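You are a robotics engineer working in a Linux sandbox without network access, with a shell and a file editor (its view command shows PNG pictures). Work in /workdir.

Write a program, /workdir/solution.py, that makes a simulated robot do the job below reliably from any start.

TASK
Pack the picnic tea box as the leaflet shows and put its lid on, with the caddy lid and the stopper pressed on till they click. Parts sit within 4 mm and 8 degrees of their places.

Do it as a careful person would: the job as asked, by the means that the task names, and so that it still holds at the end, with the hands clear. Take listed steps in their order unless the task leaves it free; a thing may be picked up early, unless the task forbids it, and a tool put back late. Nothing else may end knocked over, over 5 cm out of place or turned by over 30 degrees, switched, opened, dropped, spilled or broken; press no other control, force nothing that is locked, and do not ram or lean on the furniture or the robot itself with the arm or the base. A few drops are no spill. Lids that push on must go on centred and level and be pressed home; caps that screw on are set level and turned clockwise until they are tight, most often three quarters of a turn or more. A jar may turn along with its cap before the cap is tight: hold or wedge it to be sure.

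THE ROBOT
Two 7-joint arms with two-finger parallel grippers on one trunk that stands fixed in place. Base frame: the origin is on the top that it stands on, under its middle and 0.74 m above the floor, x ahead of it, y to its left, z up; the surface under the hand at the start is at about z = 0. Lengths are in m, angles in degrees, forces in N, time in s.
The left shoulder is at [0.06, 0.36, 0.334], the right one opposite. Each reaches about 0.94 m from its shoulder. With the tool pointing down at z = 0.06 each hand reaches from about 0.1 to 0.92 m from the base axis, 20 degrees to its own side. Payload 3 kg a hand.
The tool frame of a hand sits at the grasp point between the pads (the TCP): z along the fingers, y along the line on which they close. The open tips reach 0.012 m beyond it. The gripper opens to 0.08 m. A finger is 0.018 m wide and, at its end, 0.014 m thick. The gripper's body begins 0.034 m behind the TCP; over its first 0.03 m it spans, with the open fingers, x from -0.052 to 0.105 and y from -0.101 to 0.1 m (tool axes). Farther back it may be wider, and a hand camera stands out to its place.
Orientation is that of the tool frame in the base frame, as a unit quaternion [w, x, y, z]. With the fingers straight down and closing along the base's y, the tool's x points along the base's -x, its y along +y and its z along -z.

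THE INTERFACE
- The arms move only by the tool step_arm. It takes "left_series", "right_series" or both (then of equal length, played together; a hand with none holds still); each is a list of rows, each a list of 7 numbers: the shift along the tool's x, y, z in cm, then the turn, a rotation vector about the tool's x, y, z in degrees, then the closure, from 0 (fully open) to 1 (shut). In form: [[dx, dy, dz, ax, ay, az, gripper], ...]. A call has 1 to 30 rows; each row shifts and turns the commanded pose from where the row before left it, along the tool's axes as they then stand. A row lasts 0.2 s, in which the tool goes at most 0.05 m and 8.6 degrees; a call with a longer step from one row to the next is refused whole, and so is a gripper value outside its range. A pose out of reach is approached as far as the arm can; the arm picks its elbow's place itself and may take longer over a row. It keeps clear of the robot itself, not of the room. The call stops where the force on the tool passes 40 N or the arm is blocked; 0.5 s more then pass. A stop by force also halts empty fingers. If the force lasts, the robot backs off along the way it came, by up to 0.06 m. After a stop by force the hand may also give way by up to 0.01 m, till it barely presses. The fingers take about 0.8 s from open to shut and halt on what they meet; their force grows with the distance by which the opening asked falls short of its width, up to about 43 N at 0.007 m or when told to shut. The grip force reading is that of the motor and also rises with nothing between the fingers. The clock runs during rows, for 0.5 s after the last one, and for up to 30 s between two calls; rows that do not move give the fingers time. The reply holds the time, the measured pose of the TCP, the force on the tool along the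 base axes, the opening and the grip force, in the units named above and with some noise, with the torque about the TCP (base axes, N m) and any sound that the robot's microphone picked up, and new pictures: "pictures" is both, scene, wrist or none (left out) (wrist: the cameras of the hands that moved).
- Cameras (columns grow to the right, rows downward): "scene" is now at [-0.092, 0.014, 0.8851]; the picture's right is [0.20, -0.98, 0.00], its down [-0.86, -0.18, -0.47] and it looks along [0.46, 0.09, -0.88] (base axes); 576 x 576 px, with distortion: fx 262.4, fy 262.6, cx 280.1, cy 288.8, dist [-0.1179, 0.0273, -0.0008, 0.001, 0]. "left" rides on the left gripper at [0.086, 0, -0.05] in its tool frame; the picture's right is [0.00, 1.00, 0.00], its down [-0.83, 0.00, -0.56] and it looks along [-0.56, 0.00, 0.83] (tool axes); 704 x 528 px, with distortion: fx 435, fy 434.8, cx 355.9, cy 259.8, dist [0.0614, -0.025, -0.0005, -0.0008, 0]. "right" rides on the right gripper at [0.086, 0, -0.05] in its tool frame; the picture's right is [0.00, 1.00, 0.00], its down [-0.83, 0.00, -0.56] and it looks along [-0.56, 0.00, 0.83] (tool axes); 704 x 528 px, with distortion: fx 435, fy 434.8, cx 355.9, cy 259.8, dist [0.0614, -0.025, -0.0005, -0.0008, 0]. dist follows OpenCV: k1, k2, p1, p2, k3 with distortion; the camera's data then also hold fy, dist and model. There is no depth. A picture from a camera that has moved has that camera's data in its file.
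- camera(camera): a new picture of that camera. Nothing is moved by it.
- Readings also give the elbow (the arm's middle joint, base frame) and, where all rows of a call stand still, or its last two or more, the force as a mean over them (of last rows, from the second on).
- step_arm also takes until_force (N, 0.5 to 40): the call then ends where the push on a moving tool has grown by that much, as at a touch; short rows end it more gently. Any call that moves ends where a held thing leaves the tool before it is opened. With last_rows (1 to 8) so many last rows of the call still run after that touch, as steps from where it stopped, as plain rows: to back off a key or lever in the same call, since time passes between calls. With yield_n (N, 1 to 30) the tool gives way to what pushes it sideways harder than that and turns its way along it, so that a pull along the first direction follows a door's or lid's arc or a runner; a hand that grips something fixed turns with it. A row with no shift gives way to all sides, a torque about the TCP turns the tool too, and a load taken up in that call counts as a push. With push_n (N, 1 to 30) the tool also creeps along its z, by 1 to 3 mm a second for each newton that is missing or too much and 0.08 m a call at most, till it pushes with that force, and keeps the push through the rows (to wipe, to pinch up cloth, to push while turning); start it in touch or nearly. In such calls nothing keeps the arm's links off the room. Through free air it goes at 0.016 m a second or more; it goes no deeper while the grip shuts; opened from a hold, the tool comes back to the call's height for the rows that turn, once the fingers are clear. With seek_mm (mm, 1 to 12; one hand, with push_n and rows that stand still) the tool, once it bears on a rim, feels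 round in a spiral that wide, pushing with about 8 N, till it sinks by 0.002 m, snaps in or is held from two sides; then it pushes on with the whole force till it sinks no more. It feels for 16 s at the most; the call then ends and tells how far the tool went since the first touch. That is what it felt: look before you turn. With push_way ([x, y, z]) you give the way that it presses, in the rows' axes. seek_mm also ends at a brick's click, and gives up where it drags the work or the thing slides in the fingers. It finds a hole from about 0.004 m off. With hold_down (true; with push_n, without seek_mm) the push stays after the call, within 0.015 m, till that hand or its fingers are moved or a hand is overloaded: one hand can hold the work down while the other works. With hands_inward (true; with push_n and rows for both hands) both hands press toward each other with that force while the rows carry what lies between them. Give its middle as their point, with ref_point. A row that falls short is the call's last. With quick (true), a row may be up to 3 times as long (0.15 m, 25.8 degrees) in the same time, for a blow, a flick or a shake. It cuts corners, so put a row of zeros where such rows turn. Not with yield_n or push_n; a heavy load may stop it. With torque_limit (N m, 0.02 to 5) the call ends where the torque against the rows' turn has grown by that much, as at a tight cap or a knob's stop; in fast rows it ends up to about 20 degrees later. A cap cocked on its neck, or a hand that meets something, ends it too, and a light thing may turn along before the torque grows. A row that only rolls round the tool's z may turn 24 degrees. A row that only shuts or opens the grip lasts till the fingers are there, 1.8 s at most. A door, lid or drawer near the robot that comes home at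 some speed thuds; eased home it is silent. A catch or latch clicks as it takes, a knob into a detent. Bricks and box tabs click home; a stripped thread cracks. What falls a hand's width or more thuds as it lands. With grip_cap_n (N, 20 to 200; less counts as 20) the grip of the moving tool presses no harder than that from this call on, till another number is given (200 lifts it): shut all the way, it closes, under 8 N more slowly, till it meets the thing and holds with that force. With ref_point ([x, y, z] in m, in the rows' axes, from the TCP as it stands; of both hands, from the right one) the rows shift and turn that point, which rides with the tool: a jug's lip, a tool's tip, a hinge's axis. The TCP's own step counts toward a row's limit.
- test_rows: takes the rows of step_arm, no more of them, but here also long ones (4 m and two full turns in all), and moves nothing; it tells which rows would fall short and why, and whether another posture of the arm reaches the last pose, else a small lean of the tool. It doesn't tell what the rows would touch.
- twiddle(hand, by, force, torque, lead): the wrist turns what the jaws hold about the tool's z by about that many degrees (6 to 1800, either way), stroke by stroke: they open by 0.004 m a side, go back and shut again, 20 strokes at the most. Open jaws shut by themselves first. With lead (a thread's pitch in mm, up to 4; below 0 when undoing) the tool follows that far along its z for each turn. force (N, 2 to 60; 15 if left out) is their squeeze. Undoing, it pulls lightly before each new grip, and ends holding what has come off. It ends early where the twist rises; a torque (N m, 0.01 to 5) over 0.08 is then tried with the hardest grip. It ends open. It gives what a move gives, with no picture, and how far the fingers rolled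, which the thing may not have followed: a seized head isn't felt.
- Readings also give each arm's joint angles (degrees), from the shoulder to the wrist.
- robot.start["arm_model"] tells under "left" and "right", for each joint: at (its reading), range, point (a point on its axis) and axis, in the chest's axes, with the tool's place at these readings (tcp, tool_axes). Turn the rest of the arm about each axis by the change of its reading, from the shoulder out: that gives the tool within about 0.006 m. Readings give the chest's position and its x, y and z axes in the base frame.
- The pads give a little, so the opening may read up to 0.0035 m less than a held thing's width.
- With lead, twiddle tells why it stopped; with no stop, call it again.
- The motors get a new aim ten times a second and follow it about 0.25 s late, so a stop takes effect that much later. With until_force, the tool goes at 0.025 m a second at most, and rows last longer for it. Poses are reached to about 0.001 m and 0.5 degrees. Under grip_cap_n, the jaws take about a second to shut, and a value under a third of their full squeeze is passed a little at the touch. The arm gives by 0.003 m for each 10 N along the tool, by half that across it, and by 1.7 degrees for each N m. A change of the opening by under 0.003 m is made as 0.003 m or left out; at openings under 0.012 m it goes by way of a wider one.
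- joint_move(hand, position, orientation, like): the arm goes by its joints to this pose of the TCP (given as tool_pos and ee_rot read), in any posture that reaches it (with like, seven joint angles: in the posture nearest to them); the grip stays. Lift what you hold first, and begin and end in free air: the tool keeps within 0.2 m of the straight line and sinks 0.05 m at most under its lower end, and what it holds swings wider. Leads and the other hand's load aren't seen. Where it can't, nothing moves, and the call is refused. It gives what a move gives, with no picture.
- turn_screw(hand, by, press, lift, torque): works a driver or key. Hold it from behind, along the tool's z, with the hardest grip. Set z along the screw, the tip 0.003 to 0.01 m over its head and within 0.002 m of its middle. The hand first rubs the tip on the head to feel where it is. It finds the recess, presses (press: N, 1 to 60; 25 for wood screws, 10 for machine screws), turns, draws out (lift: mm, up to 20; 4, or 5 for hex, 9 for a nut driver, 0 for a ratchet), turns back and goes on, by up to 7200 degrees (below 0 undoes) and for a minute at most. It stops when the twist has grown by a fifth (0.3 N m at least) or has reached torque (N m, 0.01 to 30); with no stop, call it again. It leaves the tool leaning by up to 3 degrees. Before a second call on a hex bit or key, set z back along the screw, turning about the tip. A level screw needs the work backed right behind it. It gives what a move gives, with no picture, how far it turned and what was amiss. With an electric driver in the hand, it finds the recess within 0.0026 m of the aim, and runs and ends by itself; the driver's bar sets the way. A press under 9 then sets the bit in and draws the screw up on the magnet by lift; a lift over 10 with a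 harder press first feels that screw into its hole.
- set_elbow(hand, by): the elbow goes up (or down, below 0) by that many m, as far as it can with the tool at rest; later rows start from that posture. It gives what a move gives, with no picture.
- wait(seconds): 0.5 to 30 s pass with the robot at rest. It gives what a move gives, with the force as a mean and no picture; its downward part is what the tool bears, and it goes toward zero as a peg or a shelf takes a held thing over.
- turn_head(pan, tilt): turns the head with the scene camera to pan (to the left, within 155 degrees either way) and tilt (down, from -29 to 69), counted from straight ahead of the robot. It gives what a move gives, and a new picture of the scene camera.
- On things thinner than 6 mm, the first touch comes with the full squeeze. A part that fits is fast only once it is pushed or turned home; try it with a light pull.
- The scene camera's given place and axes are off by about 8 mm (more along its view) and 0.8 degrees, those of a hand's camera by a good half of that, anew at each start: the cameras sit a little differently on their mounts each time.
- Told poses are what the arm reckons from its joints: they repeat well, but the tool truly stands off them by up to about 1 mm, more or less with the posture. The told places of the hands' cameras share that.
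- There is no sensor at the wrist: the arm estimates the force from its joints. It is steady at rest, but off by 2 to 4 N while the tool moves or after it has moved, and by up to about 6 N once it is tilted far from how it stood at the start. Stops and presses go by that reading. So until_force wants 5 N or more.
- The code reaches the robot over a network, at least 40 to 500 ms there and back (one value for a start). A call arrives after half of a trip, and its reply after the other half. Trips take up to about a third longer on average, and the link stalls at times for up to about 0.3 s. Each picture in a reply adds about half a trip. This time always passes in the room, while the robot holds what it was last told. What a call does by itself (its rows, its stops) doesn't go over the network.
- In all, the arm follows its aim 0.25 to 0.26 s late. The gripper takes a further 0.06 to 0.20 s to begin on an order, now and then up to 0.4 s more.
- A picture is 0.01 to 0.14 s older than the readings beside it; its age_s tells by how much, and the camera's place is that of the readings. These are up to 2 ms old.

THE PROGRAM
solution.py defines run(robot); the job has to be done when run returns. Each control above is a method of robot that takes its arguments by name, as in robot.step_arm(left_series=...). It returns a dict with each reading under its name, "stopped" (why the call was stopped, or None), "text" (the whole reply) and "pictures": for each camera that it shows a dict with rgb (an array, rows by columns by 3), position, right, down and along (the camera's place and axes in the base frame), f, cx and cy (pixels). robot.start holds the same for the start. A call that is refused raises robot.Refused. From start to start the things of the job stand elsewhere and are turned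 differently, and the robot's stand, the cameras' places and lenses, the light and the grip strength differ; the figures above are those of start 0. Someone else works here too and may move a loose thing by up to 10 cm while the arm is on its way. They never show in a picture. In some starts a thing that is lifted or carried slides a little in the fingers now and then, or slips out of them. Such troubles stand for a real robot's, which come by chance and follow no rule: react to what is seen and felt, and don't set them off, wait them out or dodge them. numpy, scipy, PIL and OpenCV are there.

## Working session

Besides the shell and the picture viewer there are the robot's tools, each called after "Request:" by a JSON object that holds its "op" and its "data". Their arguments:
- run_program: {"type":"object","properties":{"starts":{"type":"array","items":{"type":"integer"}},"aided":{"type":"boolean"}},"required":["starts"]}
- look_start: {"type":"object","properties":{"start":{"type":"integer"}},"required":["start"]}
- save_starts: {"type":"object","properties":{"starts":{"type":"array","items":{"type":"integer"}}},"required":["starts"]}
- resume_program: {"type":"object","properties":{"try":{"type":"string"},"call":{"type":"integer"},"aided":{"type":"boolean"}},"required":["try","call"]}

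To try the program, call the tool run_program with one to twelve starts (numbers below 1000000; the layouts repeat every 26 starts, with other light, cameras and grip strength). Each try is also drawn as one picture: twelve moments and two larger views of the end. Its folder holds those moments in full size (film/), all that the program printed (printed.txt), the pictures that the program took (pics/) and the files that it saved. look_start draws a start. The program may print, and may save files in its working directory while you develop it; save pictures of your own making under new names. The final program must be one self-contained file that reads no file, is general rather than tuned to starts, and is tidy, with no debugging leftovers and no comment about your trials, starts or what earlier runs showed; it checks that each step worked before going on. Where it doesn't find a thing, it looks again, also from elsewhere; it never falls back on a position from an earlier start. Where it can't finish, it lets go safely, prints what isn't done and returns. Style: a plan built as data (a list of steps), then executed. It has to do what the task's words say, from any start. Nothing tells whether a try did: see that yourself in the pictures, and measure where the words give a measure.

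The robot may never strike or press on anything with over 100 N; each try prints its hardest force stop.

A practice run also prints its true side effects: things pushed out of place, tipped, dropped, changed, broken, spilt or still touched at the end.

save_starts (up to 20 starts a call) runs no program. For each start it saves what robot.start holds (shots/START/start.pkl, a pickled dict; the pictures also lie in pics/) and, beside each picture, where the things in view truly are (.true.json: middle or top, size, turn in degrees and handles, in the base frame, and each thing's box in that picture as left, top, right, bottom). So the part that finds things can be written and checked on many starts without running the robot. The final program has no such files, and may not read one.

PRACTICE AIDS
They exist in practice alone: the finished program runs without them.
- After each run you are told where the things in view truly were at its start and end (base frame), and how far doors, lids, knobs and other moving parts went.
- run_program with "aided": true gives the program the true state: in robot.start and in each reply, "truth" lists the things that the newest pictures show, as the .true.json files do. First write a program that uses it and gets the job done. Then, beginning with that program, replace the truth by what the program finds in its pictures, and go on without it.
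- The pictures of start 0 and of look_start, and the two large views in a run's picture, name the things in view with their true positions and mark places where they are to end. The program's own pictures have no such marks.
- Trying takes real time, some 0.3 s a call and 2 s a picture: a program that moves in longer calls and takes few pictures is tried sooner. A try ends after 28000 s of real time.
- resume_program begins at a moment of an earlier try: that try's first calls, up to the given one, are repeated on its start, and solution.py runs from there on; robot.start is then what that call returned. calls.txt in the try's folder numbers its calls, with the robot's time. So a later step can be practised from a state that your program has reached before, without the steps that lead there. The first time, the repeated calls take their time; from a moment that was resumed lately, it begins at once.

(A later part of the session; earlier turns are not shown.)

```bash
cd /workdir; cat src/c_chain.py src/e_vision.py
```

```text
# ---------------------------------------------------------------- the arms' geometry

LINKS = [turn("x", tip) @ shift(a, 0, d) for a, d, tip in
         [(0, 0, 0), (0, 0, -90), (0, 0.316, 90), (0.0825, 0, 90), (-0.0825, 0.384, -90), (0, 0, 90),
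          (0.088, 0, 90)]]
TOOL = shift(0, 0, 0.207) @ turn("z", 180)

# Balls (x, y, z, radius; mm) that cover links 1 to 6, each in its link's frame.
LINK_BALLS = [np.array(balls) * MM for balls in (
    [(0, 0, -120, 60), (0, -40, -70, 55), (0, -30, 0, 60), (0, -80, 0, 58)],
    [(0, 0, 30, 60), (0, 0, 80, 58), (0, -70, 40, 55), (0, -120, 0, 60), (0, -170, 0, 60)],
    [(0, 0, -100, 60), (40, 30, -40, 58), (80, 60, 0, 55), (80, 20, 0, 55)],
    [(0, 0, 20, 55), (0, 0, 60, 55), (-45, 40, 30, 58), (-80, 100, 0, 58)],
    [(0, 0, -220, 58), (0, 40, -180, 48), (0, 80, -130, 32), (0, 90, -80, 32), (0, 85, 0, 48), (0, 35, 0, 50)],
    [(0, 0, 5, 50), (45, 10, 0, 50), (88, 35, 0, 48), (88, -15, 0, 48)])]
UPPER_ARM, FOREARM, WRIST = slice(0, 9), slice(15, 20), slice(20, None)

# The gripper's body, the case on its back and its camera, in the tool frame.
PALM_BALLS = MM * np.array(
    [(x, y, -42, 8) for x in (-13, 13) for y in np.linspace(-94, 94, 15)]
    + [(x, y, -78, 20) for x in (-11, 11) for y in np.linspace(-84, 84, 7)]
    + [(-44, y, z, 9) for y in (-22, 0, 22) for z in (-55, -75)]
    + [(0, 0, -125, 47), (0, 65, -115, 30), (0, -65, -115, 30), (96, 0, -66, 21), (60, 0, -83, 12)])


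def finger_balls(opening):
    finger = MM * np.array([(-4, 7, 7, 5), (4, 7, 7, 5), (0, 7, -2, 9), (0, 15, -22, 11)])
    finger[:, 1] += opening / 2
    return np.vstack([finger, finger * [1, -1, 1, 1]])


def hand_balls(opening):
    return np.vstack([PALM_BALLS, finger_balls(opening)])


def placed_balls(pose, balls):
    centres = carry(pose, balls[:, :3])
    return np.concatenate([centres, np.broadcast_to(balls[:, 3:], centres.shape[:-1] + (1,))], -1)


def gap_between(balls, others):
    """The least gap between two sets of balls."""
    a, b = balls[..., :3], others[..., :3]
    squares = (a * a).sum(-1)[..., None] + (b * b).sum(-1)[..., None, :] - 2 * a @ b.swapaxes(-1, -2)
    return (np.sqrt(np.maximum(squares, 0)) - balls[..., 3:] - others[..., None, :, 3]).min((-1, -2))


class Chain:
    """Kinematics of one arm. Its joint vectors count alike for both arms; readings are mirrored."""

    def __init__(self, model, chest):
        self.side = np.sign(model["axis"][0][2])
        self.shoulder = np.add(chest, model["point"][0])
        self.signs = np.array([self.side, 1, self.side, -1, self.side, -1, self.side])
        self.zeros = np.array([0, 0, 0, 0, 0, 180.0, 0])
        self.low, self.high = np.sort(self.joints(np.transpose(model["range"])), axis=0)
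        self.foot = Thing("foot", Loft([(0, 0, "white"), (74, 0), (74, 70), (62, 80), (62, 200), (0, 200)], 16),
                          slab(180, 140, 0, 110, "white", shift(-0.085) @ turn("z", 90)),
                          pose=shift(*self.shoulder[:2]))

    def joints(self, readings):
        return np.radians(self.signs * readings + self.zeros)

    def readings(self, joints):
        return (np.degrees(joints) - self.zeros) * self.signs

    def frames(self, joints):
        """The frames of the seven links and of the tool."""
        frames = [shift(*self.shoulder)]
        for k, link in enumerate(LINKS):
            frames.append(frames[-1] @ link @ turn("z", np.degrees(joints[..., k])))
        return np.stack(frames[1:] + [frames[-1] @ TOOL], -3)

    def tool(self, joints):
        return self.frames(joints)[..., 7, :, :]

    def balls(self, joints):
        frames = self.frames(joints)
        return np.concatenate([placed_balls(frames[..., k, :, :], balls) for k, balls in enumerate(LINK_BALLS)], -2)

    def slack(self, joints):
        """Degrees left to the nearest joint's end."""
        return np.degrees(np.minimum(joints - self.low, self.high - joints).min(-1))

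    def follow(self, poses, joints, rounds=8, keep_elbow=False):
        """Joint vectors for a stack of poses, close to the given ones, and which of them fit."""
        joints = joints.copy()
        for _ in range(rounds):
            frames = self.frames(joints)
            tool, axes = frames[:, 7], frames[:, :7, :3, 2]
            spin = Rotation.from_matrix(poses[:, :3, :3] @ tool[:, :3, :3].swapaxes(1, 2)).as_rotvec()
            error = np.hstack([poses[:, :3, 3] - tool[:, :3, 3], 0.3 * spin])
            rates = np.dstack([np.cross(axes, tool[:, None, :3, 3] - frames[:, :7, :3, 3]), 0.3 * axes])
            if keep_elbow:
                rates[:, 2] = 0
            step = (rates @ np.linalg.solve(rates.swapaxes(1, 2) @ rates + 1e-4 * np.eye(6), error[..., None]))[..., 0]
            joints += step / np.maximum(np.abs(step).max(1, keepdims=True) / 0.4, 1)
            joints[:, 3] = np.clip(joints[:, 3], -3.3, -0.5)
        return joints, np.linalg.norm(error, axis=1) < 0.5 * MM

    def reach(self, poses, elbow):
        """Joint vectors with the elbow up and swung aside by the given angles, and which of them fit."""
        way = poses[:, :3, 2]
        wrist = poses[:, :3, 3] - 0.207 * way - self.shoulder
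        outward = unit(wrist * [1, 1, 0])
        across = np.cross(UP, outward)
        offset = unit(np.cross(way, across))
        wrist -= 0.088 * offset
        span = np.clip(np.linalg.norm(wrist, axis=1), 0.2, 0.7)
        lift = np.arctan2((wrist * outward).sum(1), wrist[:, 2]) - np.arccos((span ** 2 - 0.0476) / (0.6532 * span)) - 0.255
        bend = np.arccos((0.261 - span ** 2) / 0.2566) - 3.608
        pitch = np.arctan2((way * outward).sum(1), -way[:, 2])
        roll = np.arctan2((poses[:, :3, 1] * offset).sum(1), -(poses[:, :3, 0] * offset).sum(1))
        guess = np.stack([np.radians(heading(outward)) - elbow * np.cos(lift), lift, elbow, bend, 0 * bend,
                          np.minimum(lift - bend + pitch, 3.0), roll], 1)
        joints, fits = self.follow(poses, guess, 16, keep_elbow=True)
        middle = (self.low + self.high) / 2
        return (joints - middle + np.pi) % (2 * np.pi) - np.pi + middle, fits



# ---------------------------------------------------------------- seeing

PALETTE = np.array(list(COLOURS.values()), float)
LENS = shift(0.086, 0, -0.05) @ turn("y", -34.24) @ turn("z", 90)
DARKNESS = 12.0


def finger_things(tool, opening):
    """The white plates at the fingers' tips, and the rest of the fingers."""
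    sides = [turn("z", yaw) @ shift(0, opening / 2) for yaw in BOTH_WAYS]
    plates = [slab(18.2, 5, -5.4, 9.6, "plate", side @ shift(0, 11.7 * MM)) for side in sides]
    pads = [slab(18.2, 9.2, -5.4, 9.6, "pad", side @ shift(0, 4.6 * MM)) for side in sides]
    shanks = [slab(21, 12, -32, -1, "shank", side @ shift(0, 11.5 * MM, -5 * MM) @ turn("x", 36)) for side in sides]
    return [Thing("plates", *plates, pose=tool), Thing("fingers", *pads, *shanks, pose=tool)]


def cast(things, eye, rays):
    """What rays from an eye meet first: the multiple of each ray, the material and its shaded colour."""
    quads = np.vstack([carry(thing.pose, thing.quads) for thing in things]) - eye
    materials = np.hstack([thing.materials for thing in things])
    normals = unit(np.cross(quads[:, 2] - quads[:, 0], quads[:, 3] - quads[:, 1]))
    offsets = (normals * quads[:, 0]).sum(1)
    middle = unit(unit(rays).mean(0))
    cone = angle_between(rays, middle).max() + angle_between(quads, quads[:, :1]).max(1)
    faces = np.flatnonzero((offsets < 0) & (angle_between(quads[:, 0], middle) <= cone))
    fences = np.cross(quads[faces], np.roll(quads[faces], -1, 1)).reshape(-1, 3)
    ray, face = np.nonzero((rays @ fences.T <= 1e-12).reshape(len(rays), -1, 4).all(2))
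    face = faces[face]
    along = offsets[face] / (rays[ray] * normals[face]).sum(1)
    order = [k for k in np.argsort(-along) if along[k] > 0]
    depth, material, slope = np.full(len(rays), np.inf), np.zeros(len(rays), int), np.ones(len(rays))
    depth[ray[order]], material[ray[order]], slope[ray[order]] = along[order], materials[face[order]], normals[face[order], 2]
    return depth, material, PALETTE[material] * (0.6 + 0.4 * slope[:, None])


def sample(image, pixels):
    return cv2.remap(image, pixels.astype(np.float32), None, cv2.INTER_LINEAR, borderMode=cv2.BORDER_REPLICATE)


@dataclass
class Match:
    """Points on a thing's edges, and where a picture shows these edges."""
    points: np.ndarray
    pixels: np.ndarray
    normals: np.ndarray
    weights: np.ndarray
    found: np.ndarray


class Picture:
    """A picture of a hand's camera."""

    def __init__(self, shot, arm):
        self.shot, self.arm = shot, arm
        self.rgb = cv2.GaussianBlur(shot["rgb"].astype(np.float32), (0, 0), 0.7)
        self.size = np.array(self.rgb.shape[1::-1])
        self.told = arm.pose @ LENS
        self.fingers = finger_things(arm.pose, arm.opening)
        soft = np.log(cv2.GaussianBlur(self.rgb, (0, 0), 1.5) + DARKNESS)
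        self.slopes = np.dstack(np.gradient(soft, axis=(1, 0)))

    @property
    def eye(self):
        return (self.told @ self.arm.mount)[:3, 3]

    def project(self, points):
        x, y, depth = np.moveaxis(carry(inverse(self.told @ self.arm.mount), points), -1, 0)
        x, y = x / np.maximum(depth, MM), y / np.maximum(depth, MM)
        k1, k2, p1, p2, _ = self.shot["dist"]
        r2 = np.minimum(x * x + y * y, 1.3)
        grow = 1 + k1 * r2 + k2 * r2 * r2 + 2 * p1 * y + 2 * p2 * x
        return np.stack([self.shot["f"] * (x * grow + p2 * r2) + self.shot["cx"],
                         self.shot["fy"] * (y * grow + p1 * r2) + self.shot["cy"]], -1)

    def contains(self, pixels):
        return ((pixels > 5) & (pixels < self.size - 6)).all(-1)

    def colours(self, points):
        """The colours that show at a grid of points; the usual one where they are out of view."""
        pixels = self.project(points)
        return np.where(self.contains(pixels)[..., None], sample(self.rgb, pixels), np.median(self.rgb, (0, 1)))

    def blockers(self, thing):
        """All else that is known to stand about."""
        return [other for other in self.arm.scene + self.fingers if other.pose is not None and other.name != thing.name]

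    def edges(self, thing):
        """The edge points of a thing that should show, their normals and the change of colour across them."""
        points = carry(thing.pose, thing.points)
        rays, normals = points - self.eye, thing.normals[thing.sides] @ thing.pose[:3, :3].T
        facing = (normals * rays[:, None]).sum(-1) < 0
        creased = ((normals[:, 0] * normals[:, 1]).sum(1) < 0.6) | (np.ptp(thing.materials[thing.sides], axis=1) > 0)
        chosen = np.flatnonzero(((facing.sum(1) == 1) | facing.all(1) & creased) & self.contains(self.project(points)))
        if not len(chosen):
            return chosen, np.zeros((0, 2)), np.zeros((0, 3))
        rays = rays[chosen]
        reach = np.linalg.norm(rays, axis=1, keepdims=True)
        across = unit(np.cross(rays, thing.tangents[chosen] @ thing.pose[:3, :3].T)) * reach * 1.5 / self.shot["f"]
        depth, material, colour = cast(self.blockers(thing) + [thing], self.eye, np.vstack([rays, rays - across, rays + across]))
        contrast = np.diff(np.log(colour.reshape(3, -1, 3)[1:] + DARKNESS), axis=0)[0]
        shown = (depth[:len(rays)] > 1 - 1.5 * MM / reach[:, 0]) & (np.linalg.norm(contrast, axis=1) > 0.3)
        shown &= (material.reshape(3, -1) != MATERIALS.index("shank")).all(0)
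        normals = unit(self.project(points[chosen] + across) - self.project(points[chosen]))
        return chosen[shown], normals[shown], contrast[shown]

    def match(self, thing, slide, reach):
        """Slides a thing's outline over the picture by up to `slide` pixels, then seeks each edge within `reach`."""
        chosen, normals, contrast = self.edges(thing)
        pixels = self.project(carry(thing.pose, thing.points[chosen]))
        tint = unit(contrast - 0.8 * contrast.mean(1, keepdims=True))  # Hue counts most: shadows have none.
        strength = (contrast * tint).sum(1)
        weights = np.minimum(strength, 1.2)
        if not len(chosen):
            return Match(thing.points[chosen], pixels, normals, weights, weights > 0)
        if slide:
            moves = np.array(list(product(np.arange(-slide, slide + 1, 2), repeat=2)))
            column, row = np.moveaxis(np.clip(np.round(pixels + moves[:, None]), 0, self.size - 1).astype(int), -1, 0)
            answers = (self.slopes[row, column] * (normals[:, :, None] * tint[:, None]).reshape(-1, 6)).sum(-1)
            fits = np.clip(answers / strength, -0.05, 0.12) @ weights
            pixels = pixels + moves[(fits * (1 - 0.1 * np.linalg.norm(moves, axis=1) / slide)).argmax()]
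        steps = np.arange(-reach - 3, reach + 3.1, 0.25)
        profiles = sample(self.rgb, pixels[:, None] + steps[:, None] * normals[:, None])
        profiles /= profiles.mean(1, keepdims=True) + DARKNESS
        answers = 4 * gaussian_filter1d((profiles * tint[:, None]).sum(-1), 3, axis=1, order=1)
        peaks = (answers > np.roll(answers, 1, 1)) & (answers >= np.roll(answers, -1, 1)) & (np.abs(steps) <= reach)
        answers = np.where(peaks, answers, 0)
        best = (answers * (1 - 0.4 * (steps / reach) ** 2)).argmax(1)
        found = answers[np.arange(len(best)), best] > 0.015 + 0.035 * strength
        return Match(thing.points[chosen], pixels + steps[best, None] * normals, normals, weights, found)

    def misses(self, thing, match):
        """By how many pixels the edges that were found lie beside those of the thing."""
        return ((self.project(carry(thing.pose, match.points)) - match.pixels) * match.normals).sum(1)[match.found]


def spread(x=0.0, y=0.0, z=0.0, roll=0.0, pitch=0.0, yaw=0.0):
    """How far a pose may be off, from mm and degrees."""
    return np.r_[np.array([x, y, z]) * MM, np.radians([roll, pitch, yaw])]


def support(pictures, thing):
    """The share of a thing's edges that the pictures show where they should be, and the edges' amount."""
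    matches = [picture.match(thing, 0, 2) for picture in pictures]
    amount = sum(match.weights.sum() for match in matches)
    return sum(match.weights[match.found].sum() for match in matches) / (amount + 3), amount


def fit(pictures, thing, leeway, slide=12, frame=None, mount_leeway=spread()):
    """Moves a thing (about the axes of `frame`), and the camera on its mount, till its edges fit the pictures."""
    arm = pictures[0].arm
    frame = shift(*thing.centre) if frame is None else frame
    pose, mount, scales = inverse(frame) @ thing.pose, arm.mount, np.r_[leeway, mount_leeway]
    free = np.flatnonzero(scales)
    sights = [(picture, thing) for picture in pictures]
    if mount_leeway.any():
        sights += [(picture, picture.fingers[0]) for picture in pictures]

    def place(values):
        offsets = np.zeros(12)
        offsets[free] = values * scales[free]
        thing.pose, arm.mount = frame @ twist(offsets[:6]) @ pose, mount @ twist(offsets[6:])

    def errors(values, matches, softness):
        place(values)
        misses = np.hstack([picture.misses(shown, match) for (picture, shown), match in zip(sights, matches)])
        weights = np.hstack([match.weights[match.found] for match in matches])
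        return np.r_[np.sign(misses) * np.sqrt(weights * np.log1p((misses / softness) ** 2)), values]

    values = np.zeros(len(free))
    for slide, reach, softness in ((slide, 7, 3.0), (0, 5, 1.5), (0, 3, 0.8)):
        matches = [picture.match(shown, slide, reach) for picture, shown in sights]
        values = least_squares(errors, values, args=(matches, softness), max_nfev=25).x
        place(values)
    return support(pictures, thing)
```

```bash
cd /workdir; cat src/e_zfind.py src/f_arm.py src/g_bench.py
```

```text
# ---------------------------------------------------------------- finding

TABLE = np.array([[0.0, -0.86], [0.74, 0.72]])
ON_TABLE = spread(12, 12, 0, 0, 0, 12)
TINTS = np.array([[0.3, 0.3, 0.3], [1.0, -1.0, 0.0], [0.0, 1.0, -1.0]], np.float32)


def grid(low, high, step, height):
    x, y = np.meshgrid(np.arange(low[0], high[0], step), np.arange(low[1], high[1], step), indexing="ij")
    return np.dstack([x, y, np.full(x.shape, height)])


def tints(rgb):
    """Brightness and hue, in a form that the strength and the colour of the light only add to."""
    return np.log(cv2.GaussianBlur(rgb.astype(np.float32), (0, 0), 0.7) + DARKNESS) @ TINTS.T


def sketch(things, eye, points):
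    """The tints that things should show at a grid of points, and where the hand is in the way."""
    _, material, colour = cast(things, eye, points.reshape(-1, 3) - eye)
    hidden = material.reshape(points.shape[:2]) >= OF_THE_HAND
    return tints(colour.reshape(points.shape)), hidden


def likeness(pictures, thing):
    """How well a thing accounts for what the pictures show around it and other things do not; 1 at best."""
    half = np.ptp(carry(thing.pose, thing.points), axis=0) @ [[0.6, 0], [0, 0.6], [0.3, 0.3]] + 0.005
    points = grid(thing.centre[:2] - half, thing.centre[:2] + half, np.sqrt(half.prod()) / 16, thing.centre[2])
    products = np.eye(2)
    for picture in pictures:
        shown = picture.contains(picture.project(points))
        if shown.any():
            bare, hidden = sketch(picture.blockers(thing), picture.eye, points)
            drawn, _ = sketch(picture.blockers(thing) + [thing], picture.eye, points)
            changes = (np.array([drawn, tints(picture.colours(points))]) - bare)[:, shown & ~hidden]
            changes = (changes - changes.sum(1, keepdims=True) / (changes.shape[1] + 1)).reshape(2, -1)
            products += changes @ changes.T
    (drawn, shared), (_, seen) = products
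    return max(shared, 0) / np.sqrt(drawn * seen) * np.sqrt(np.clip(shared / drawn, 0, 1))


def guesses(pictures, thing, tilts, area):
    """Poses at which some picture, drawn as a map, looks like the thing from above; the best come first."""
    step, margin = np.clip(thing.size / 40, 2.5 * MM, 5 * MM), thing.size / 2 + 0.025
    found, maps = [], {}
    for pose in thing.rests(tilts):
        half = step * np.ceil(np.abs(carry(pose, thing.points)[:, :2]).max(0) / step + 3)
        drawn, _ = sketch([thing.at(pose)], 20 * UP, grid(-half, half + step / 2, step, 0.0))
        height = round(0.85 * thing.heights(pose)[1], 2)
        for picture in pictures:
            if (picture, height) not in maps:
                low, high = np.clip([picture.eye[:2] - 0.45, picture.eye[:2] + 0.45], *area)
                points = grid(low - margin, high + margin, step, height)
                maps[picture, height] = points, tints(picture.colours(points))
            points, seen = maps[picture, height]
            gain = cv2.matchTemplate(seen, drawn, cv2.TM_CCOEFF) / ((drawn - drawn.mean((0, 1))) ** 2).sum()
            scores = cv2.matchTemplate(seen, drawn, cv2.TM_CCOEFF_NORMED) * np.sqrt(np.clip(gain, 0, 1))
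            peaks = (scores == cv2.dilate(scores, np.ones((9, 9)))) & (scores > 0.15)
            found += [(scores[row, column], shift(*points[row, column, :2] + half) @ pose, picture)
                      for row, column in np.argwhere(peaks)]
    return [guess[1:] for guess in sorted(found, key=lambda guess: -guess[0])]


def find(pictures, thing, tilts, area=TABLE):
    """Seeks a thing over an area of the table. Gives how sure the best find is (2 at best), and its pose."""
    finds, tried = [(0.0, None)], []
    for pose, picture in guesses(pictures, thing, tilts, area):
        twin, corners = thing.at(pose), carry(pose, [thing.low, thing.high])
        hidden = cast(picture.blockers(thing), picture.eye, twin.centre[None] - picture.eye)[0] < 1.02
        if not hidden and all(np.linalg.norm(corners - other) > 0.25 * thing.size for other in tried):
            tried.append(corners)
            finds.append((fit(pictures, twin, ON_TABLE, 4)[0] + likeness(pictures, twin), twin.pose))
            if len(tried) == 14:
                break
    return max(finds, key=itemgetter(0))


def find_leaflet(pictures, leaflet):
    """Like `find`, for the board that stands at the back of the table and faces the robot."""
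    twins = [leaflet.at(shift(x, y) @ turn("z", -90)) for x in (0.55, 0.59) for y in np.arange(-0.6, 0.5, 0.04)]
    twin = max(twins, key=lambda twin: likeness(pictures, twin))
    return fit(pictures, twin, spread(30, 30, 0, 0, 0, 4), 24)[0] + likeness(pictures, twin), twin.pose


# ---------------------------------------------------------------- moving the arms

FULL_OPENING = 0.08
TIPS = 0.0115
HOVER = 0.2
ELBOWS = np.radians([0, 35, -35, 70, -70])


@dataclass
class Approach:
    """A way for an arm to get to one of some tool poses: straight down from a posture that hovers over it."""
    arm: "Arm"
    score: float
    choice: int
    hover: np.ndarray


def best_of(options):
    return max(filter(None, options), key=attrgetter("score"), default=None)


class Arm:
    """One arm with its gripper, its camera and what it holds."""

    def __init__(self, robot, name, scene):
        self.robot, self.name, self.scene = robot, name, scene
        self.chain = Chain(robot.start["arm_model"][name], robot.start["chest position"])
        self.parked = np.radians([-125 * self.chain.side, -10, 0, -120, 0, 110, 0])
        self.other = None
        self.mount = np.eye(4)
        self.load, self.hold, self.grasp, self.origin = None, None, None, None
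        self.heard_click = False
        self.asked = FULL_OPENING
        self.failed_postures = []
        self.read(robot.start)

    def read(self, reply):
        self.pose = shift(*reply[f"{self.name}_tool_pos"])
        self.pose[:3, :3] = Rotation.from_quat(np.roll(reply[f"{self.name}_ee_rot"], -1)).as_matrix()
        self.joints = self.chain.joints(np.array(reply[f"{self.name}_joint angles"]))
        self.opening = reply[f"{self.name}_grip_width"]

    def call(self, control, **arguments):
        try:
            reply = control(**arguments)
        except self.robot.Refused as refusal:
            raise Setback(f"the {self.name} arm refused a move: {refusal}") from refusal
        self.read(reply)
        self.heard_click |= bool(re.search("heard:.*(snap|click)", reply["text"]))
        if self.load:
            self.load.move(self.pose @ self.hold)
            if self.opening < 0.8 * MM:
                load, self.load = self.load, None
                raise Lost(load, f"the {load} slipped out of the fingers")
        return reply

    def picture(self):
        self.call(self.robot.wait, seconds=0.5)
        return Picture(self.robot.camera(camera=self.name)["pictures"][self.name], self)

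    # -- straight moves

    def rows(self, pose, step):
        """Rows that take the tool straight to a pose, at most `step` in each."""
        way = inverse(self.pose) @ pose
        spin = Rotation.from_matrix(way[:3, :3]).as_rotvec()
        count = int(np.ceil(max(np.linalg.norm(way[:3, 3]) / step, np.degrees(np.linalg.norm(spin)) / 5, 1)))
        return [[*(100 * way[:3, 3] @ twist([0, 0, 0, *spin * k / count])[:3, :3] / count), *np.degrees(spin) / count]
                for k in range(count)]

    def play(self, rows, **options):
        closure = float(np.clip(1 - self.asked / FULL_OPENING, 0, 1))
        series = {f"{self.name}_series": [[*map(float, row), closure] for row in rows]}
        return self.call(self.robot.step_arm, **series, **options)

    def feel(self, pose, step, **options):
        """Goes straight toward a pose till it is there or is stopped; gives the last reply."""
        while True:
            rows = self.rows(pose, step)
            reply = self.play(rows[:30], **options)
            if reply["stopped"] or len(rows) <= 30:
                return reply

    def glide(self, pose, step=0.02, **options):
        """Goes straight to a pose, through free air."""
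        for _ in range(2):
            reply = self.feel(pose, step, **options)
            if np.linalg.norm((self.pose - pose)[:3, 3]) < 3 * MM:
                return
            if reply["stopped"]:
                break
        raise Setback(f"the {self.name} hand fell short")

    def bear_down(self, depth, force, step):
        """Goes down by `depth` at most, till it pushes with a force, and takes the push off again."""
        goal = shift(z=-depth) @ self.pose
        if not self.feel(goal, step, until_force=force)["stopped"]:
            self.feel(shift(z=self.pose[2, 3] - goal[2, 3]) @ self.pose, 0.005)

    def rise(self, height=HOVER):
        self.glide(shift(z=max(height - self.pose[2, 3], 0)) @ self.pose)

    def grip(self, opening):
        self.asked = opening
        self.play([[0] * 6])

    # -- clearance

    def obstacles(self, ignore=None):
        return [thing for thing in self.scene if thing.pose is not None and thing not in (self.load, ignore)]

    def body_balls(self, joints):
        hand = placed_balls(self.chain.tool(joints), hand_balls(FULL_OPENING))
        return np.concatenate([self.chain.balls(joints), hand], -2)

    def hand_room(self, poses, opening, ignore=None):
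        """The gaps that the palm and the fingers leave to the things, at each of a stack of tool poses."""
        things, palm = self.obstacles(ignore), placed_balls(poses, PALM_BALLS)
        return np.array([np.minimum(gap_to(things, palm), (palm[..., 2] - palm[..., 3]).min(-1)),
                         gap_to(things, placed_balls(poses, finger_balls(opening)))])

    def link_room(self, joints, balls):
        """The gap that the links leave to the things, and the hand and the wrist to their own arm."""
        links, hand = self.chain.balls(joints), placed_balls(self.chain.tool(joints), balls)
        far_end = np.concatenate([links[:, WRIST], hand], 1)
        return np.min([gap_to(self.obstacles(), links[:, 9:]), links[:, 9:, 2].min(1) - 0.06,
                       gap_between(far_end, links[:, UPPER_ARM]), gap_between(hand, links[:, FOREARM]) + 0.02], axis=0)

    def approach(self, poses, opening=FULL_OPENING, bias=0.0, ignore=None, least=MM):
        """The roomiest way to one of a stack of tool poses, or None."""
        room = self.hand_room(poses, opening, ignore)
        worth = bias + np.sqrt(np.clip(room / 0.02, 0, 1)).sum(0) * 1.5
        lifts, balls = np.maximum(HOVER - poses[:, 2, 3], 0), hand_balls(opening)
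        tall = [thing for thing in self.obstacles(ignore) if thing.high[2] > HOVER / 2]
        overhead = gap_to(tall, placed_balls(shift(z=lifts) @ poses, balls))
        choices, best = np.flatnonzero((room.min(0) > least) & (overhead > 0.005)), None
        for elbow in ELBOWS:
            if not len(choices) or best and best.score > worth[choices].max() + 2.6 - 0.4 * abs(elbow):
                break
            hovers, fits = self.chain.reach(shift(z=lifts[choices]) @ poses[choices], np.full(len(choices), elbow))
            fits &= self.chain.slack(hovers) > 4
            for posture in self.failed_postures:
                fits &= np.abs(hovers - posture).max(1) > 0.3
            chosen, hovers = choices[fits], hovers[fits]
            if not len(chosen):
                continue
            halfway, _ = self.chain.follow(shift(z=lifts[chosen] / 2) @ poses[chosen], hovers)
            lows, fits = self.chain.follow(poses[chosen], halfway)
            slack = np.minimum(self.chain.slack(hovers), self.chain.slack(lows))
            bodies = np.concatenate([self.body_balls(hovers), self.body_balls(lows)], 1)
            apart = gap_between(bodies, self.other.body_balls(self.other.parked))
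            links = np.minimum(self.link_room(hovers, balls), self.link_room(lows, balls))
            scores = worth[chosen] + np.minimum([slack / 20, links / 0.04, apart / 0.13], 1).sum(0) - 0.4 * abs(elbow)
            scores -= 0.03 * np.abs(hovers - self.joints).max(1) + 0.3 * hovers[:, 4] ** 2
            scores[~fits | (slack < 4) | (links < 0.01) | (apart < 0.06) | (lows[:, 3] > -0.62)] = -np.inf
            k = scores.argmax()
            if np.isfinite(scores[k]):
                best = best_of([best, Approach(self, scores[k], chosen[k], hovers[k])])
        return best

    # -- moves by the joints

    def is_clear(self, start, goal):
        """Whether the straight way between two postures keeps clear, as far as its ends allow."""
        path = np.linspace(start, goal, 3 + int(np.abs(goal - start).max() / 0.04))
        balls = hand_balls(self.opening)
        if self.load:
            balls = np.vstack([balls, self.load.balls(self.hold)])
        tools = self.chain.tool(path)
        hand = placed_balls(tools, balls)
        whole = np.concatenate([self.chain.balls(path), hand], 1)
        rooms = [(gap_to(self.obstacles(), hand), 0.025), (self.link_room(path, balls), 0.025),
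                 (gap_between(whole, self.other.body_balls(self.other.joints)), 0.07),
                 (hand[..., 2].min(1), 0.1), (tools[:, 2, 3] - tools[[0, -1], 2, 3].min() + 0.04, 0.0)]
        return all(room.min() > min(margin, 0.8 * room[0], 0.8 * room[-1]) - MM for room, margin in rooms)

    def route(self, goal):
        """Postures that lead to a goal: straight, by way of higher ones, or drawn in. None if none do."""
        ends = np.array([self.joints, goal])
        raised, _ = self.chain.follow(shift(z=0.12) @ self.chain.tool(ends), ends)
        drawn_in = np.array([[end[0] + end[2] * np.cos(end[1]), -0.17, 0, -2.1, 0, 1.93, end[6]] for end in ends])
        detours = [[], raised[1:], raised[:1], raised, drawn_in[1:], drawn_in[:1], drawn_in,
                   [raised[0], *drawn_in], [*drawn_in, raised[1]], [raised[0], *drawn_in, raised[1]]]
        for detour in detours:
            stops = np.array([self.joints, *detour, goal])
            if (self.chain.slack(stops[1:]) > 2).all() and all(map(self.is_clear, stops, stops[1:])):
                return stops

    def travel(self, goal):
        """Goes to a posture if there is a clear way to it, and tells whether there was."""
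        stops = self.route(goal)
        if stops is None:
            return False
        for start, end in zip(stops, stops[1:]):
            legs = int(np.ceil(np.abs(end - start)[:6].max() / 1.2 + 1e-6))
            for joints in np.linspace(start, end, legs + 1)[1:]:
                pose = self.chain.tool(joints)
                reply = self.call(self.robot.joint_move, hand=self.name, position=pose[:3, 3].tolist(),
                                  orientation=np.roll(Rotation.from_matrix(pose[:3, :3]).as_quat(), 1).tolist(),
                                  like=self.chain.readings(joints).tolist())
                if reply["stopped"]:
                    raise Setback(f"the {self.name} arm was stopped on its way: {reply['stopped']}")
        return True

    def park(self):
        goal = np.r_[self.parked[:6], self.joints[6]]
        return np.abs(goal - self.joints).max() < 0.15 or self.travel(goal)

    def hover(self, approach):
        """Sends the other arm out of the way and goes to the start of an approach."""
        self.failed_postures.append(approach.hover)
        there = self.other.park() and self.travel(approach.hover)
        if not (there or self.park() and self.other.park() and self.travel(approach.hover)):
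            raise Setback(f"the {self.name} arm found no clear way")
        self.failed_postures.pop()


# ---------------------------------------------------------------- keeping track of the things

SURVEYS = ([(0.36, -0.58), (0.36, -0.25), (0.36, 0.42), (0.36, 0.08)],
           [(0.48, 0.45), (0.22, 0.12), (0.48, -0.05), (0.22, -0.15), (0.48, -0.5), (0.2, -0.62)])
SURE = 0.95


def views(point, distances, yaws, tilts):
    """Tool poses at which the camera looks at a point, tilted from straight down."""
    distance, yaw, tilt = np.array(list(product(distances, yaws, tilts)), float).T
    eyes = shift(*point) @ turn("z", yaw) @ turn("y", 180 - tilt) @ shift(z=-distance) @ turn("z", 90)
    return eyes @ inverse(LENS)


class Bench:
    """The two arms and what they know of the things on the table."""

    def __init__(self, robot):
        self.things = catalogue()
        self.box, self.last_seen = self.things["box"], []
        scene = [*self.things.values(), *fixtures()]
        self.arms = left, right = Arm(robot, "left", scene), Arm(robot, "right", scene)
        left.other, right.other = right, left
        scene += [left.chain.foot, right.chain.foot]

    def look(self, arms, poses, bias=0.0):
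        """A picture from one of some tool poses, in a list that is empty if none can be reached."""
        for _ in range(3):
            approach = best_of(arm.approach(poses, bias=bias) for arm in arms)
            if not approach:
                break
            with suppress(Setback):
                approach.arm.hover(approach)
                return [approach.arm.picture()]
        return []

    def overview(self, spots):
        """Pictures from high over some spots of the table, each by the arm on that side."""
        yaws = np.arange(-90, 91, 30)
        return [picture for x, y in spots for picture in
                self.look([self.arms[int(y < 0)]], views((x, y, 0), [0.55], yaws, [0]), -np.abs(yaws) / 15)]

    def inspect(self, arm, thing, like):
        """A picture of a thing from close by, with the hand turned much as at a given pose."""
        poses = views(thing.centre, thing.size / 2 + np.array([0.17, 0.23]), range(0, 360, 20), (12, 28))
        turns = angle_between(poses[:, :3, :2].swapaxes(1, 2), like[:3, :2].T).sum(1)
        pictures = self.look([arm], poses, -turns / 60 - 10 * poses[:, 2, 3])
        if not pictures:
            raise Setback(f"the {arm.name} hand cannot look at the {thing}")
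        return pictures[0]

    def calibrate(self, arm, pictures):
        """Finds how a camera sits on its mount, from views of the box from three sides."""
        box = self.things["box"]
        pictures = [picture for picture in pictures if picture.arm is arm]
        for side in (-90, 0, 100):
            poses = views(box.centre, (0.29, 0.36), side + np.arange(-40, 41, 20), (24, 12, 36))
            usual = views(box.centre, [0.29], [side], [24])
            pictures += self.look([arm], poses, -8 * np.linalg.norm((poses - usual)[:, :3, 3], axis=1))
        for slide in (56, 12, 4):
            share, _ = fit(pictures, box, spread(15, 15, 0, 0, 0, 3), slide, mount_leeway=spread(8, 8, 10, 1, 1, 1))
        if share < 0.65:
            arm.mount = np.eye(4)
            raise Setback(f"the {arm.name} camera's pictures do not fit the box")

    def accept(self, thing, sureness, pose):
        thing.pose = pose if sureness > SURE else None
        return sureness > SURE

    def survey(self):
        """Calibrates both cameras and finds all things."""
        box, leaflet, pictures = self.things["box"], self.things["leaflet"], []
        for arm in self.arms:
            arm.rise(0.42)
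        for spots in SURVEYS:
            pictures += self.overview(spots)
            if all([self.accept(leaflet, *find_leaflet(pictures, leaflet)),
                    self.accept(box, *max((find([picture], box, [0]) for picture in pictures), key=itemgetter(0)))]):
                break
        else:
            raise Setback("the box and its leaflet were not both found")
        for arm in self.arms:
            self.calibrate(arm, pictures)
        self.accept(leaflet, *find_leaflet(pictures, leaflet))
        for thing in self.missing():
            self.accept(thing, *find(pictures, thing, thing.tilts[:1]))
        self.search(SURVEYS[1:], pictures)

    def missing(self):
        return [thing for thing in self.things.values() if thing.pose is None]

    def search(self, surveys, pictures=()):
        """Looks from one set of spots after another till nothing is missing."""
        for spots in surveys:
            if self.missing():
                pictures = [*pictures, *self.overview(spots)]
                for thing in self.missing():
                    self.accept(thing, *find(pictures, thing, thing.tilts))
        if self.missing():
            raise Setback(f"not found: {', '.join(map(str, self.missing()))}")

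    def refit(self, picture, thing, leeway, slide=12, frame=None):
        """Corrects a thing's pose by a picture. Tells whether it showed there; None if it is out of view."""
        twin = thing.at(thing.pose)
        if support([picture], twin)[1] < 12:
            return None
        sureness = fit([picture], twin, leeway, slide, frame)[0] + likeness([picture], twin)
        if sureness > 0.8:
            thing.move(twin.pose)
        return sureness > 0.8
```

```bash
cd /workdir; cat src/h_grasp.py src/i_skills.py src/j_plan.py
```

```text
# ---------------------------------------------------------------- choosing grasps

@dataclass
class Grasp:
    """How the fingers take a part, in mm."""
    width: float            # of what lies between the pads
    opening: float          # on the way in and out
    tips: float             # their height over the part's lowest point
    along: float = 0.0      # the place along the part ...
    aside: float = 0.0      # ... and across it
    yaw: float = 0.0        # of the closing line, from straight across the part
    lying: bool = False     # whether it is meant for the part on its side
    cost: float = 0.0       # how much less it is liked than the plainest grasp


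GRASPS = {
    "bowl": [Grasp(5, 20, 44, aside=48)],
    "caddy": [Grasp(45, 56, 29)],
    "caddy lid": [Grasp(46, 57, 3)],
    "tube": [Grasp(4.5, 17, 44, aside=18)],
    "whisk": [Grasp(17, 29, 60)],
    "flask": [Grasp(21, 32, 44.5)],
    "stopper": [Grasp(17, 29, 13), Grasp(17, 29, 1.5, along=24, lying=True),
                *(Grasp(17, 46, 1.5, along=14.5, yaw=yaw, lying=True, cost=3) for yaw in range(20, 180, 20))],
    "tray": [Grasp(7, 23, 21, aside=66.5)],
    "scoop case": [Grasp(15, 29, 2, along, cost=abs(along) / 30) for along in (0, -35, 35)],
    "lid": [Grasp(14, 34, 17, along, cost=abs(along) / 15) for along in (0, -28, 28)]}
LEANS = (0, *(side * lean for lean in (10, 20, 24, 30, 38, 45, 52, 60) for side in (-1, 1)))


@dataclass
class Move:
    """A way to get at a part: the approach, the tool's pose in the part's frame, and the grasp or the push."""
    score: float
    approach: Approach
    tool: np.ndarray
    grasp: Grasp = None
    end: np.ndarray = None
    push: np.ndarray = None


def is_upright(part):
    return part.pose[2, 2] > 0.9


def leaning(lean):
    """The pose of a tool that leans about its closing line, with the tips' lowest edge at the origin's height."""
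    return shift(z=TIPS * np.cos(np.radians(lean)) + 0.009 * abs(np.sin(np.radians(lean)))) @ turn("y", 180 + lean)


def level_frame(part, along, height):
    """A level frame with x along a part, at a place along it and at a height over its lowest point."""
    length = part.pose[:3, 0 if is_upright(part) else 2]
    x, y, _ = part.pose[:3, 3] + along * length
    return shift(x, y, part.heights(part.pose)[0] + height) @ turn("z", heading(length))


def holds(part):
    """All ways to grip a part as it lies, the cheapest first: cost, grasp and tool pose in the part's frame."""
    ways = []
    for grasp in GRASPS[part.name]:
        if grasp.lying != is_upright(part):
            under = inverse(part.pose) @ level_frame(part, grasp.along * MM, grasp.tips * MM) @ shift(0, grasp.aside * MM)
            for lean, flip in product(LEANS, BOTH_WAYS if grasp.aside or grasp.along else (0,)):
                ways.append((grasp.cost + abs(lean) / 15, grasp, under @ turn("z", grasp.yaw + flip) @ leaning(lean)))
    return sorted(ways, key=itemgetter(0))


def plan_carry(arms, part, goals):
    """The best way to grip a part so that the same hand can put it down at one of a stack of poses, or None."""
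    spins = part.spins if is_upright(part) else np.eye(4)[None]
    moves, dearest = [], np.inf
    for (cost, grasp, tool), arm in product(holds(part), arms):
        if cost < dearest and abs((goals[0] @ tool)[2, 1]) < 0.2:
            taking = arm.approach(part.pose @ spins @ tool, grasp.opening * MM, ignore=part)
            putting = taking and arm.approach(goals @ tool, grasp.opening * MM, ignore=part)
            if putting:
                moves.append(Move(taking.score + putting.score - cost, taking, spins[taking.choice] @ tool, grasp,
                                  goals[putting.choice] @ tool))
                dearest = min(dearest, cost + 1.5)
    return best_of(moves)


def openness(arms, places, ignore=None):
    """How freely a hand can work at each of some places on the table: the gap to what is in the way."""
    balls = np.array([[(x, y, 0.055, 0.1)] for x, y in places])
    from_arms = [np.linalg.norm(places - arm.chain.shoulder[:2], axis=1) - 0.28 for arm in arms]
    return np.min([gap_to(arms[0].obstacles(ignore), balls), *from_arms], axis=0)


def free_places(arms, part, near):
    """Poses for a part, lying as it does now, at the most open places of the table near a point."""
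    places = grid((0.26, -0.62), (0.56, 0.5), 0.03, 0.0).reshape(-1, 3)[:, :2]
    rest = part.rests([0 if is_upright(part) else 90])[0]
    clear = gap_to(arms[0].obstacles(), np.array([[(x, y, 0.02, part.size / 2)] for x, y in places])) > 0.01
    scores = np.minimum(openness(arms, places), 0.03) - 0.05 * np.linalg.norm(places - near[:2], axis=1) + clear
    return np.array([shift(*places[k]) @ turn("z", yaw) @ rest for k in np.argsort(-scores)[:3] for yaw in range(0, 360, 30)])


def plan_push(arms, part):
    """The best way to slide a part along the table to a more open place with shut fingers, or None."""
    middle = level_frame(part, 0.0 if is_upright(part) else part.middle[2], 2 * MM)
    bearings = range(0, 360, 30 if is_upright(part) and len(part.spins) > 4 else 90)
    moves = []
    for bearing, distance in product(bearings, (0.03, 0.06, 0.1, 0.15, 0.2)):
        frame = middle @ turn("z", bearing)
        way = np.linspace(0, distance, 9)[:, None] * frame[:3, 0]
        gain = np.diff(openness(arms, part.centre[:2] + way[[0, -1], :2], part))[0]
        swept = placed_balls(shift(*way[1:].T), part.balls(part.pose))
        if gain < 0.01 or gap_to(arms[0].obstacles(part), swept).min() < 0.003:
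            continue
        behind = carry(inverse(frame) @ part.pose, part.points)[:, 0].min() - 0.02
        leans = np.repeat(LEANS, 4)
        poses = frame @ shift(behind) @ turn("z", 90 * np.arange(len(leans))) @ np.array([*map(leaning, leans)])
        for arm in arms:
            room = [arm.hand_room(shift(*stop) @ poses, 0.0, part).min(0) for stop in way]
            start = arm.approach(poses, 0.0, np.where(np.min(room, axis=0) > 3 * MM, -np.abs(leans) / 40, -np.inf))
            if start and arm.approach(shift(*way[-1]) @ poses[[start.choice]], 0.0, ignore=part):
                tool = inverse(part.pose) @ poses[start.choice]
                moves.append(Move(start.score + 50 * gain - 5 * distance, start, tool, push=way[-1] + 0.008 * frame[:3, 0]))
    return best_of(moves)


# ---------------------------------------------------------------- handling the parts

@dataclass
class Step:
    """Puts a part on a seat of its holder (x, y, z; mm), into which it goes by `depth`."""
    part: str
    holder: str
    seat: tuple
    depth: float
    pressed: bool = False       # till it clicks
    covers: bool = False        # the part hides its holder from the hand's camera
    by_way_of: "Step" = None    # where it is stood up first if it lies on its side


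STEADY_IN_HAND = spread(1, 0.3, 0.3, 0.2, 0.2, 0.2)
SLID_IN_HAND = spread(6, 0.5, 6, 0.5, 12, 0.5)
ON_SEAT = spread(3, 3, 0, 0, 0, 1)
PRESSES = (14, 22, 30)
GIVE = 0.3 * MM  # of the arm, for each newton


class Packer(Bench):
    """Carries out the steps."""

    def __init__(self, robot):
        super().__init__(robot)
        self.clicked = set()

    def seat(self, step):
        return self.things[step.holder].pose @ shift(*np.array(step.seat) * MM)

    # -- picking up

    def close_in(self, part, move, opening):
        """Looks at a part from high and from low, and brings the fingers down around or beside it."""
        arm, planned = move.approach.arm, part.centre
        camera_low = (part.pose @ move.tool)[2, 0] < -0.25

        def check(picture):
            if not self.refit(picture, part, ON_TABLE):
                raise Lost(part, f"the {part} is not where it was")
            if np.linalg.norm(part.centre - planned) > 0.012:
                raise Setback(f"the {part} has moved")

        if camera_low:
            check(self.inspect(arm, part, part.pose @ move.tool))
        arm.hover(move.approach)
        arm.grip(opening)
        if not camera_low:
            check(arm.picture())
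        arm.glide(shift(z=part.heights(part.pose)[1] + 0.03 - (part.pose @ move.tool)[2, 3]) @ part.pose @ move.tool)
        if not camera_low:
            check(arm.picture())
        arm.glide(part.pose @ move.tool, 0.005, until_force=8)

    def take(self, part, move):
        arm = move.approach.arm
        self.close_in(part, move, move.grasp.opening * MM)
        hold = inverse(arm.pose) @ part.pose
        arm.grip(0.0)
        if not -4.5 < arm.opening / MM - move.grasp.width < 3 + 12 * bool(move.grasp.yaw):
            raise Lost(part, f"the fingers missed the {part}")
        squeeze = (inverse(move.tool) @ inverse(hold))[1, 3]
        arm.load, arm.hold, arm.grasp, arm.origin = part, shift(0, squeeze) @ hold, move.grasp, part.pose
        self.check_hold(arm, arm.picture())
        arm.glide(shift(z=0.012) @ arm.pose, 0.004)
        arm.rise()

    def push(self, part, move):
        arm = move.approach.arm
        self.close_in(part, move, 0.0)
        arm.glide(shift(*move.push) @ arm.pose, 0.005, until_force=10)
        part.move(shift(*move.push - 0.008 * unit(move.push)) @ part.pose)
        arm.glide(shift(*-0.005 * unit(move.push)) @ arm.pose)
        arm.rise()

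    def check_hold(self, arm, picture):
        """Notes how the load sits in the fingers if it has clearly slid."""
        steady, slid = arm.load.at(arm.load.pose), arm.load.at(arm.load.pose)
        share, amount = fit([picture], steady, STEADY_IN_HAND, 0, arm.pose)
        if amount > 12 and fit([picture], slid, SLID_IN_HAND, 24, arm.pose)[0] > max(share + 0.2, 0.5):
            arm.hold = inverse(arm.pose) @ slid.pose
            arm.load.move(slid.pose)

    # -- putting down

    def check_holder(self, picture, holder):
        """Corrects where the box is, and what stands in it or beside it to take a part."""
        for thing in {"stand": [holder], "box": [holder], "bowl": [self.box]}.get(holder.name, [self.box, holder]):
            if self.refit(picture, thing, ON_TABLE if thing.pose[2, 3] < MM else ON_SEAT) is False and thing is holder:
                raise Lost(thing, f"the {thing} is not where it was")

    def bring(self, arm, goals):
        """Carries the load over one of a stack of poses and tells which."""
        approach = arm.approach(goals @ inverse(arm.hold), arm.grasp.opening * MM, least=-2 * MM)
        if not approach:
            raise Setback(f"the {arm.load} cannot be put down as it is held")
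        arm.hover(approach)
        return approach.choice

    def let_go(self, arm, pose):
        """Opens the fingers and leaves the load to settle at a pose."""
        arm.load.move(pose)
        arm.load = None
        arm.grip(arm.grasp.opening * MM)
        arm.glide(shift(z=0.02) @ arm.pose, 0.005)
        arm.rise()

    def set_down(self, arm, goals):
        """Puts the load on the table."""
        goal = goals[self.bring(arm, goals)]
        self.check_hold(arm, arm.picture())
        arm.glide(shift(z=0.025) @ goal @ inverse(arm.hold))
        arm.bear_down(0.032, 6, 2 * MM)
        self.let_go(arm, goal)

    def insert(self, arm, step, spin):
        """Lowers the load till it bears, and tells whether it went in."""
        seat = self.seat(step) @ spin
        for lift in (step.depth + 5, step.depth + 2.5):
            arm.glide(shift(z=lift * MM) @ seat @ inverse(arm.hold), 0.005, until_force=8)
        arm.bear_down((step.depth + 7) * MM, 6, 1.5 * MM)
        return arm.load.pose[2, 3] - seat[2, 3] < min(step.depth / 2, 5.5) * MM

    def press(self, arm, part):
        """Pushes down harder and harder till there is a click."""
        for force in PRESSES:
            if not arm.heard_click:
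                arm.bear_down(3 * MM + force * GIVE, force, MM)
        if arm.heard_click:
            self.clicked.add(part)

    def put(self, arm, step):
        """Brings the load over its seat, lines it up by eye, lowers it till it bears and lets go."""
        part, holder = arm.load, self.things[step.holder]
        spin = part.spins[self.bring(arm, self.seat(step) @ part.spins)]
        arm.heard_click = False
        for attempt in range(3):
            picture = arm.picture()
            self.check_hold(arm, picture)
            if not step.covers:
                self.check_holder(picture, holder)
            target = self.seat(step) @ spin @ inverse(arm.hold)
            arm.glide(shift(z=arm.pose[2, 3] - target[2, 3]) @ target)
            arm.glide(shift(z=(step.depth + 16) * MM) @ target, 0.005, until_force=8)
            picture = arm.picture()
            self.check_hold(arm, picture)
            if step.pressed:
                self.refit(picture, holder, ON_SEAT, 6)
            if self.insert(arm, step, spin):
                break
            arm.rise()
        else:
            raise Setback(f"the {part} does not go into its place")
        if step.pressed:
            self.press(arm, part)
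        self.let_go(arm, self.seat(step) @ spin)
        if holder.name != "stand":
            holder.riders.append(part)
        picture = self.inspect(arm, part, arm.pose) if step.covers else arm.picture()
        self.check_holder(picture, holder)
        self.refit(picture, part, ON_SEAT, 6)

    # -- whole steps

    def is_done(self, step):
        part = self.things[step.part]
        return part in self.things[step.holder].riders

    def advance(self, step):
        """Does the next thing that a step calls for."""
        part = self.things[step.part]
        if step.by_way_of and not is_upright(part):
            step = step.by_way_of
        seat = self.seat(step)
        if move := plan_carry(self.arms, part, seat @ part.spins):
            if step.covers:
                holder = self.things[step.holder]
                self.check_holder(self.inspect(move.approach.arm, holder, move.end), holder)
            self.take(part, move)
            self.put(move.approach.arm, step)
        elif move := plan_carry(self.arms, part, places := free_places(self.arms, part, seat[:3, 3])):
            self.take(part, move)
            self.set_down(move.approach.arm, places)
        elif move := plan_push(self.arms, part):
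            self.push(part, move)
        else:
            raise Setback(f"no hand can bring the {part} to its place")

    def regroup(self):
        """Gets the hands up and empty, and finds what has gone astray."""
        for arm in self.arms:
            if arm.pose[2, 3] < HOVER - 0.01:
                if not arm.load:
                    arm.grip(max(arm.asked, arm.opening + 0.012))
                arm.rise()
            if arm.load:
                self.set_down(arm, arm.origin[None])
        self.search([self.last_seen, *SURVEYS])

    def perform(self, step):
        for _ in range(8):
            try:
                self.regroup()
                self.advance(step)
            except Setback as setback:
                self.note(setback)
            if self.is_done(step):
                return True
        return False

    def note(self, setback):
        print(setback)
        if isinstance(setback, Lost):
            self.last_seen = [setback.thing.centre[:2]]
            setback.thing.pose = None


# ---------------------------------------------------------------- the plan

PLAN = [
    Step("bowl", "box", (*BOWL_SEAT, BOX_FLOOR), depth=7),
    Step("caddy", "bowl", (0, 0, 16), depth=8),
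    Step("caddy lid", "caddy", (0, 0, 33), depth=10, pressed=True),
    Step("tube", "box", (*TUBE_SEAT, BOX_FLOOR), depth=7),
    Step("whisk", "tube", (0, 0, 4), depth=54),
    Step("flask", "box", (*FLASK_SEAT, BOX_FLOOR), depth=7),
    Step("stopper", "flask", (0, 0, 45.5), depth=11, pressed=True,
         by_way_of=Step("stopper", "stand", (0, 0, 7), depth=11, covers=True)),
    Step("tray", "box", (0, 0, 86), depth=6, covers=True),
    Step("scoop case", "tray", (0, 0, 8), depth=12),
    Step("lid", "tray", (0, 0, 32), depth=6, covers=True),
]


def run(robot):
    packer = Packer(robot)
    packer.survey()
    for step in PLAN:
        if not packer.perform(step):
            print("not done:", step.part)
            return
    for arm in packer.arms:
        arm.park()
```

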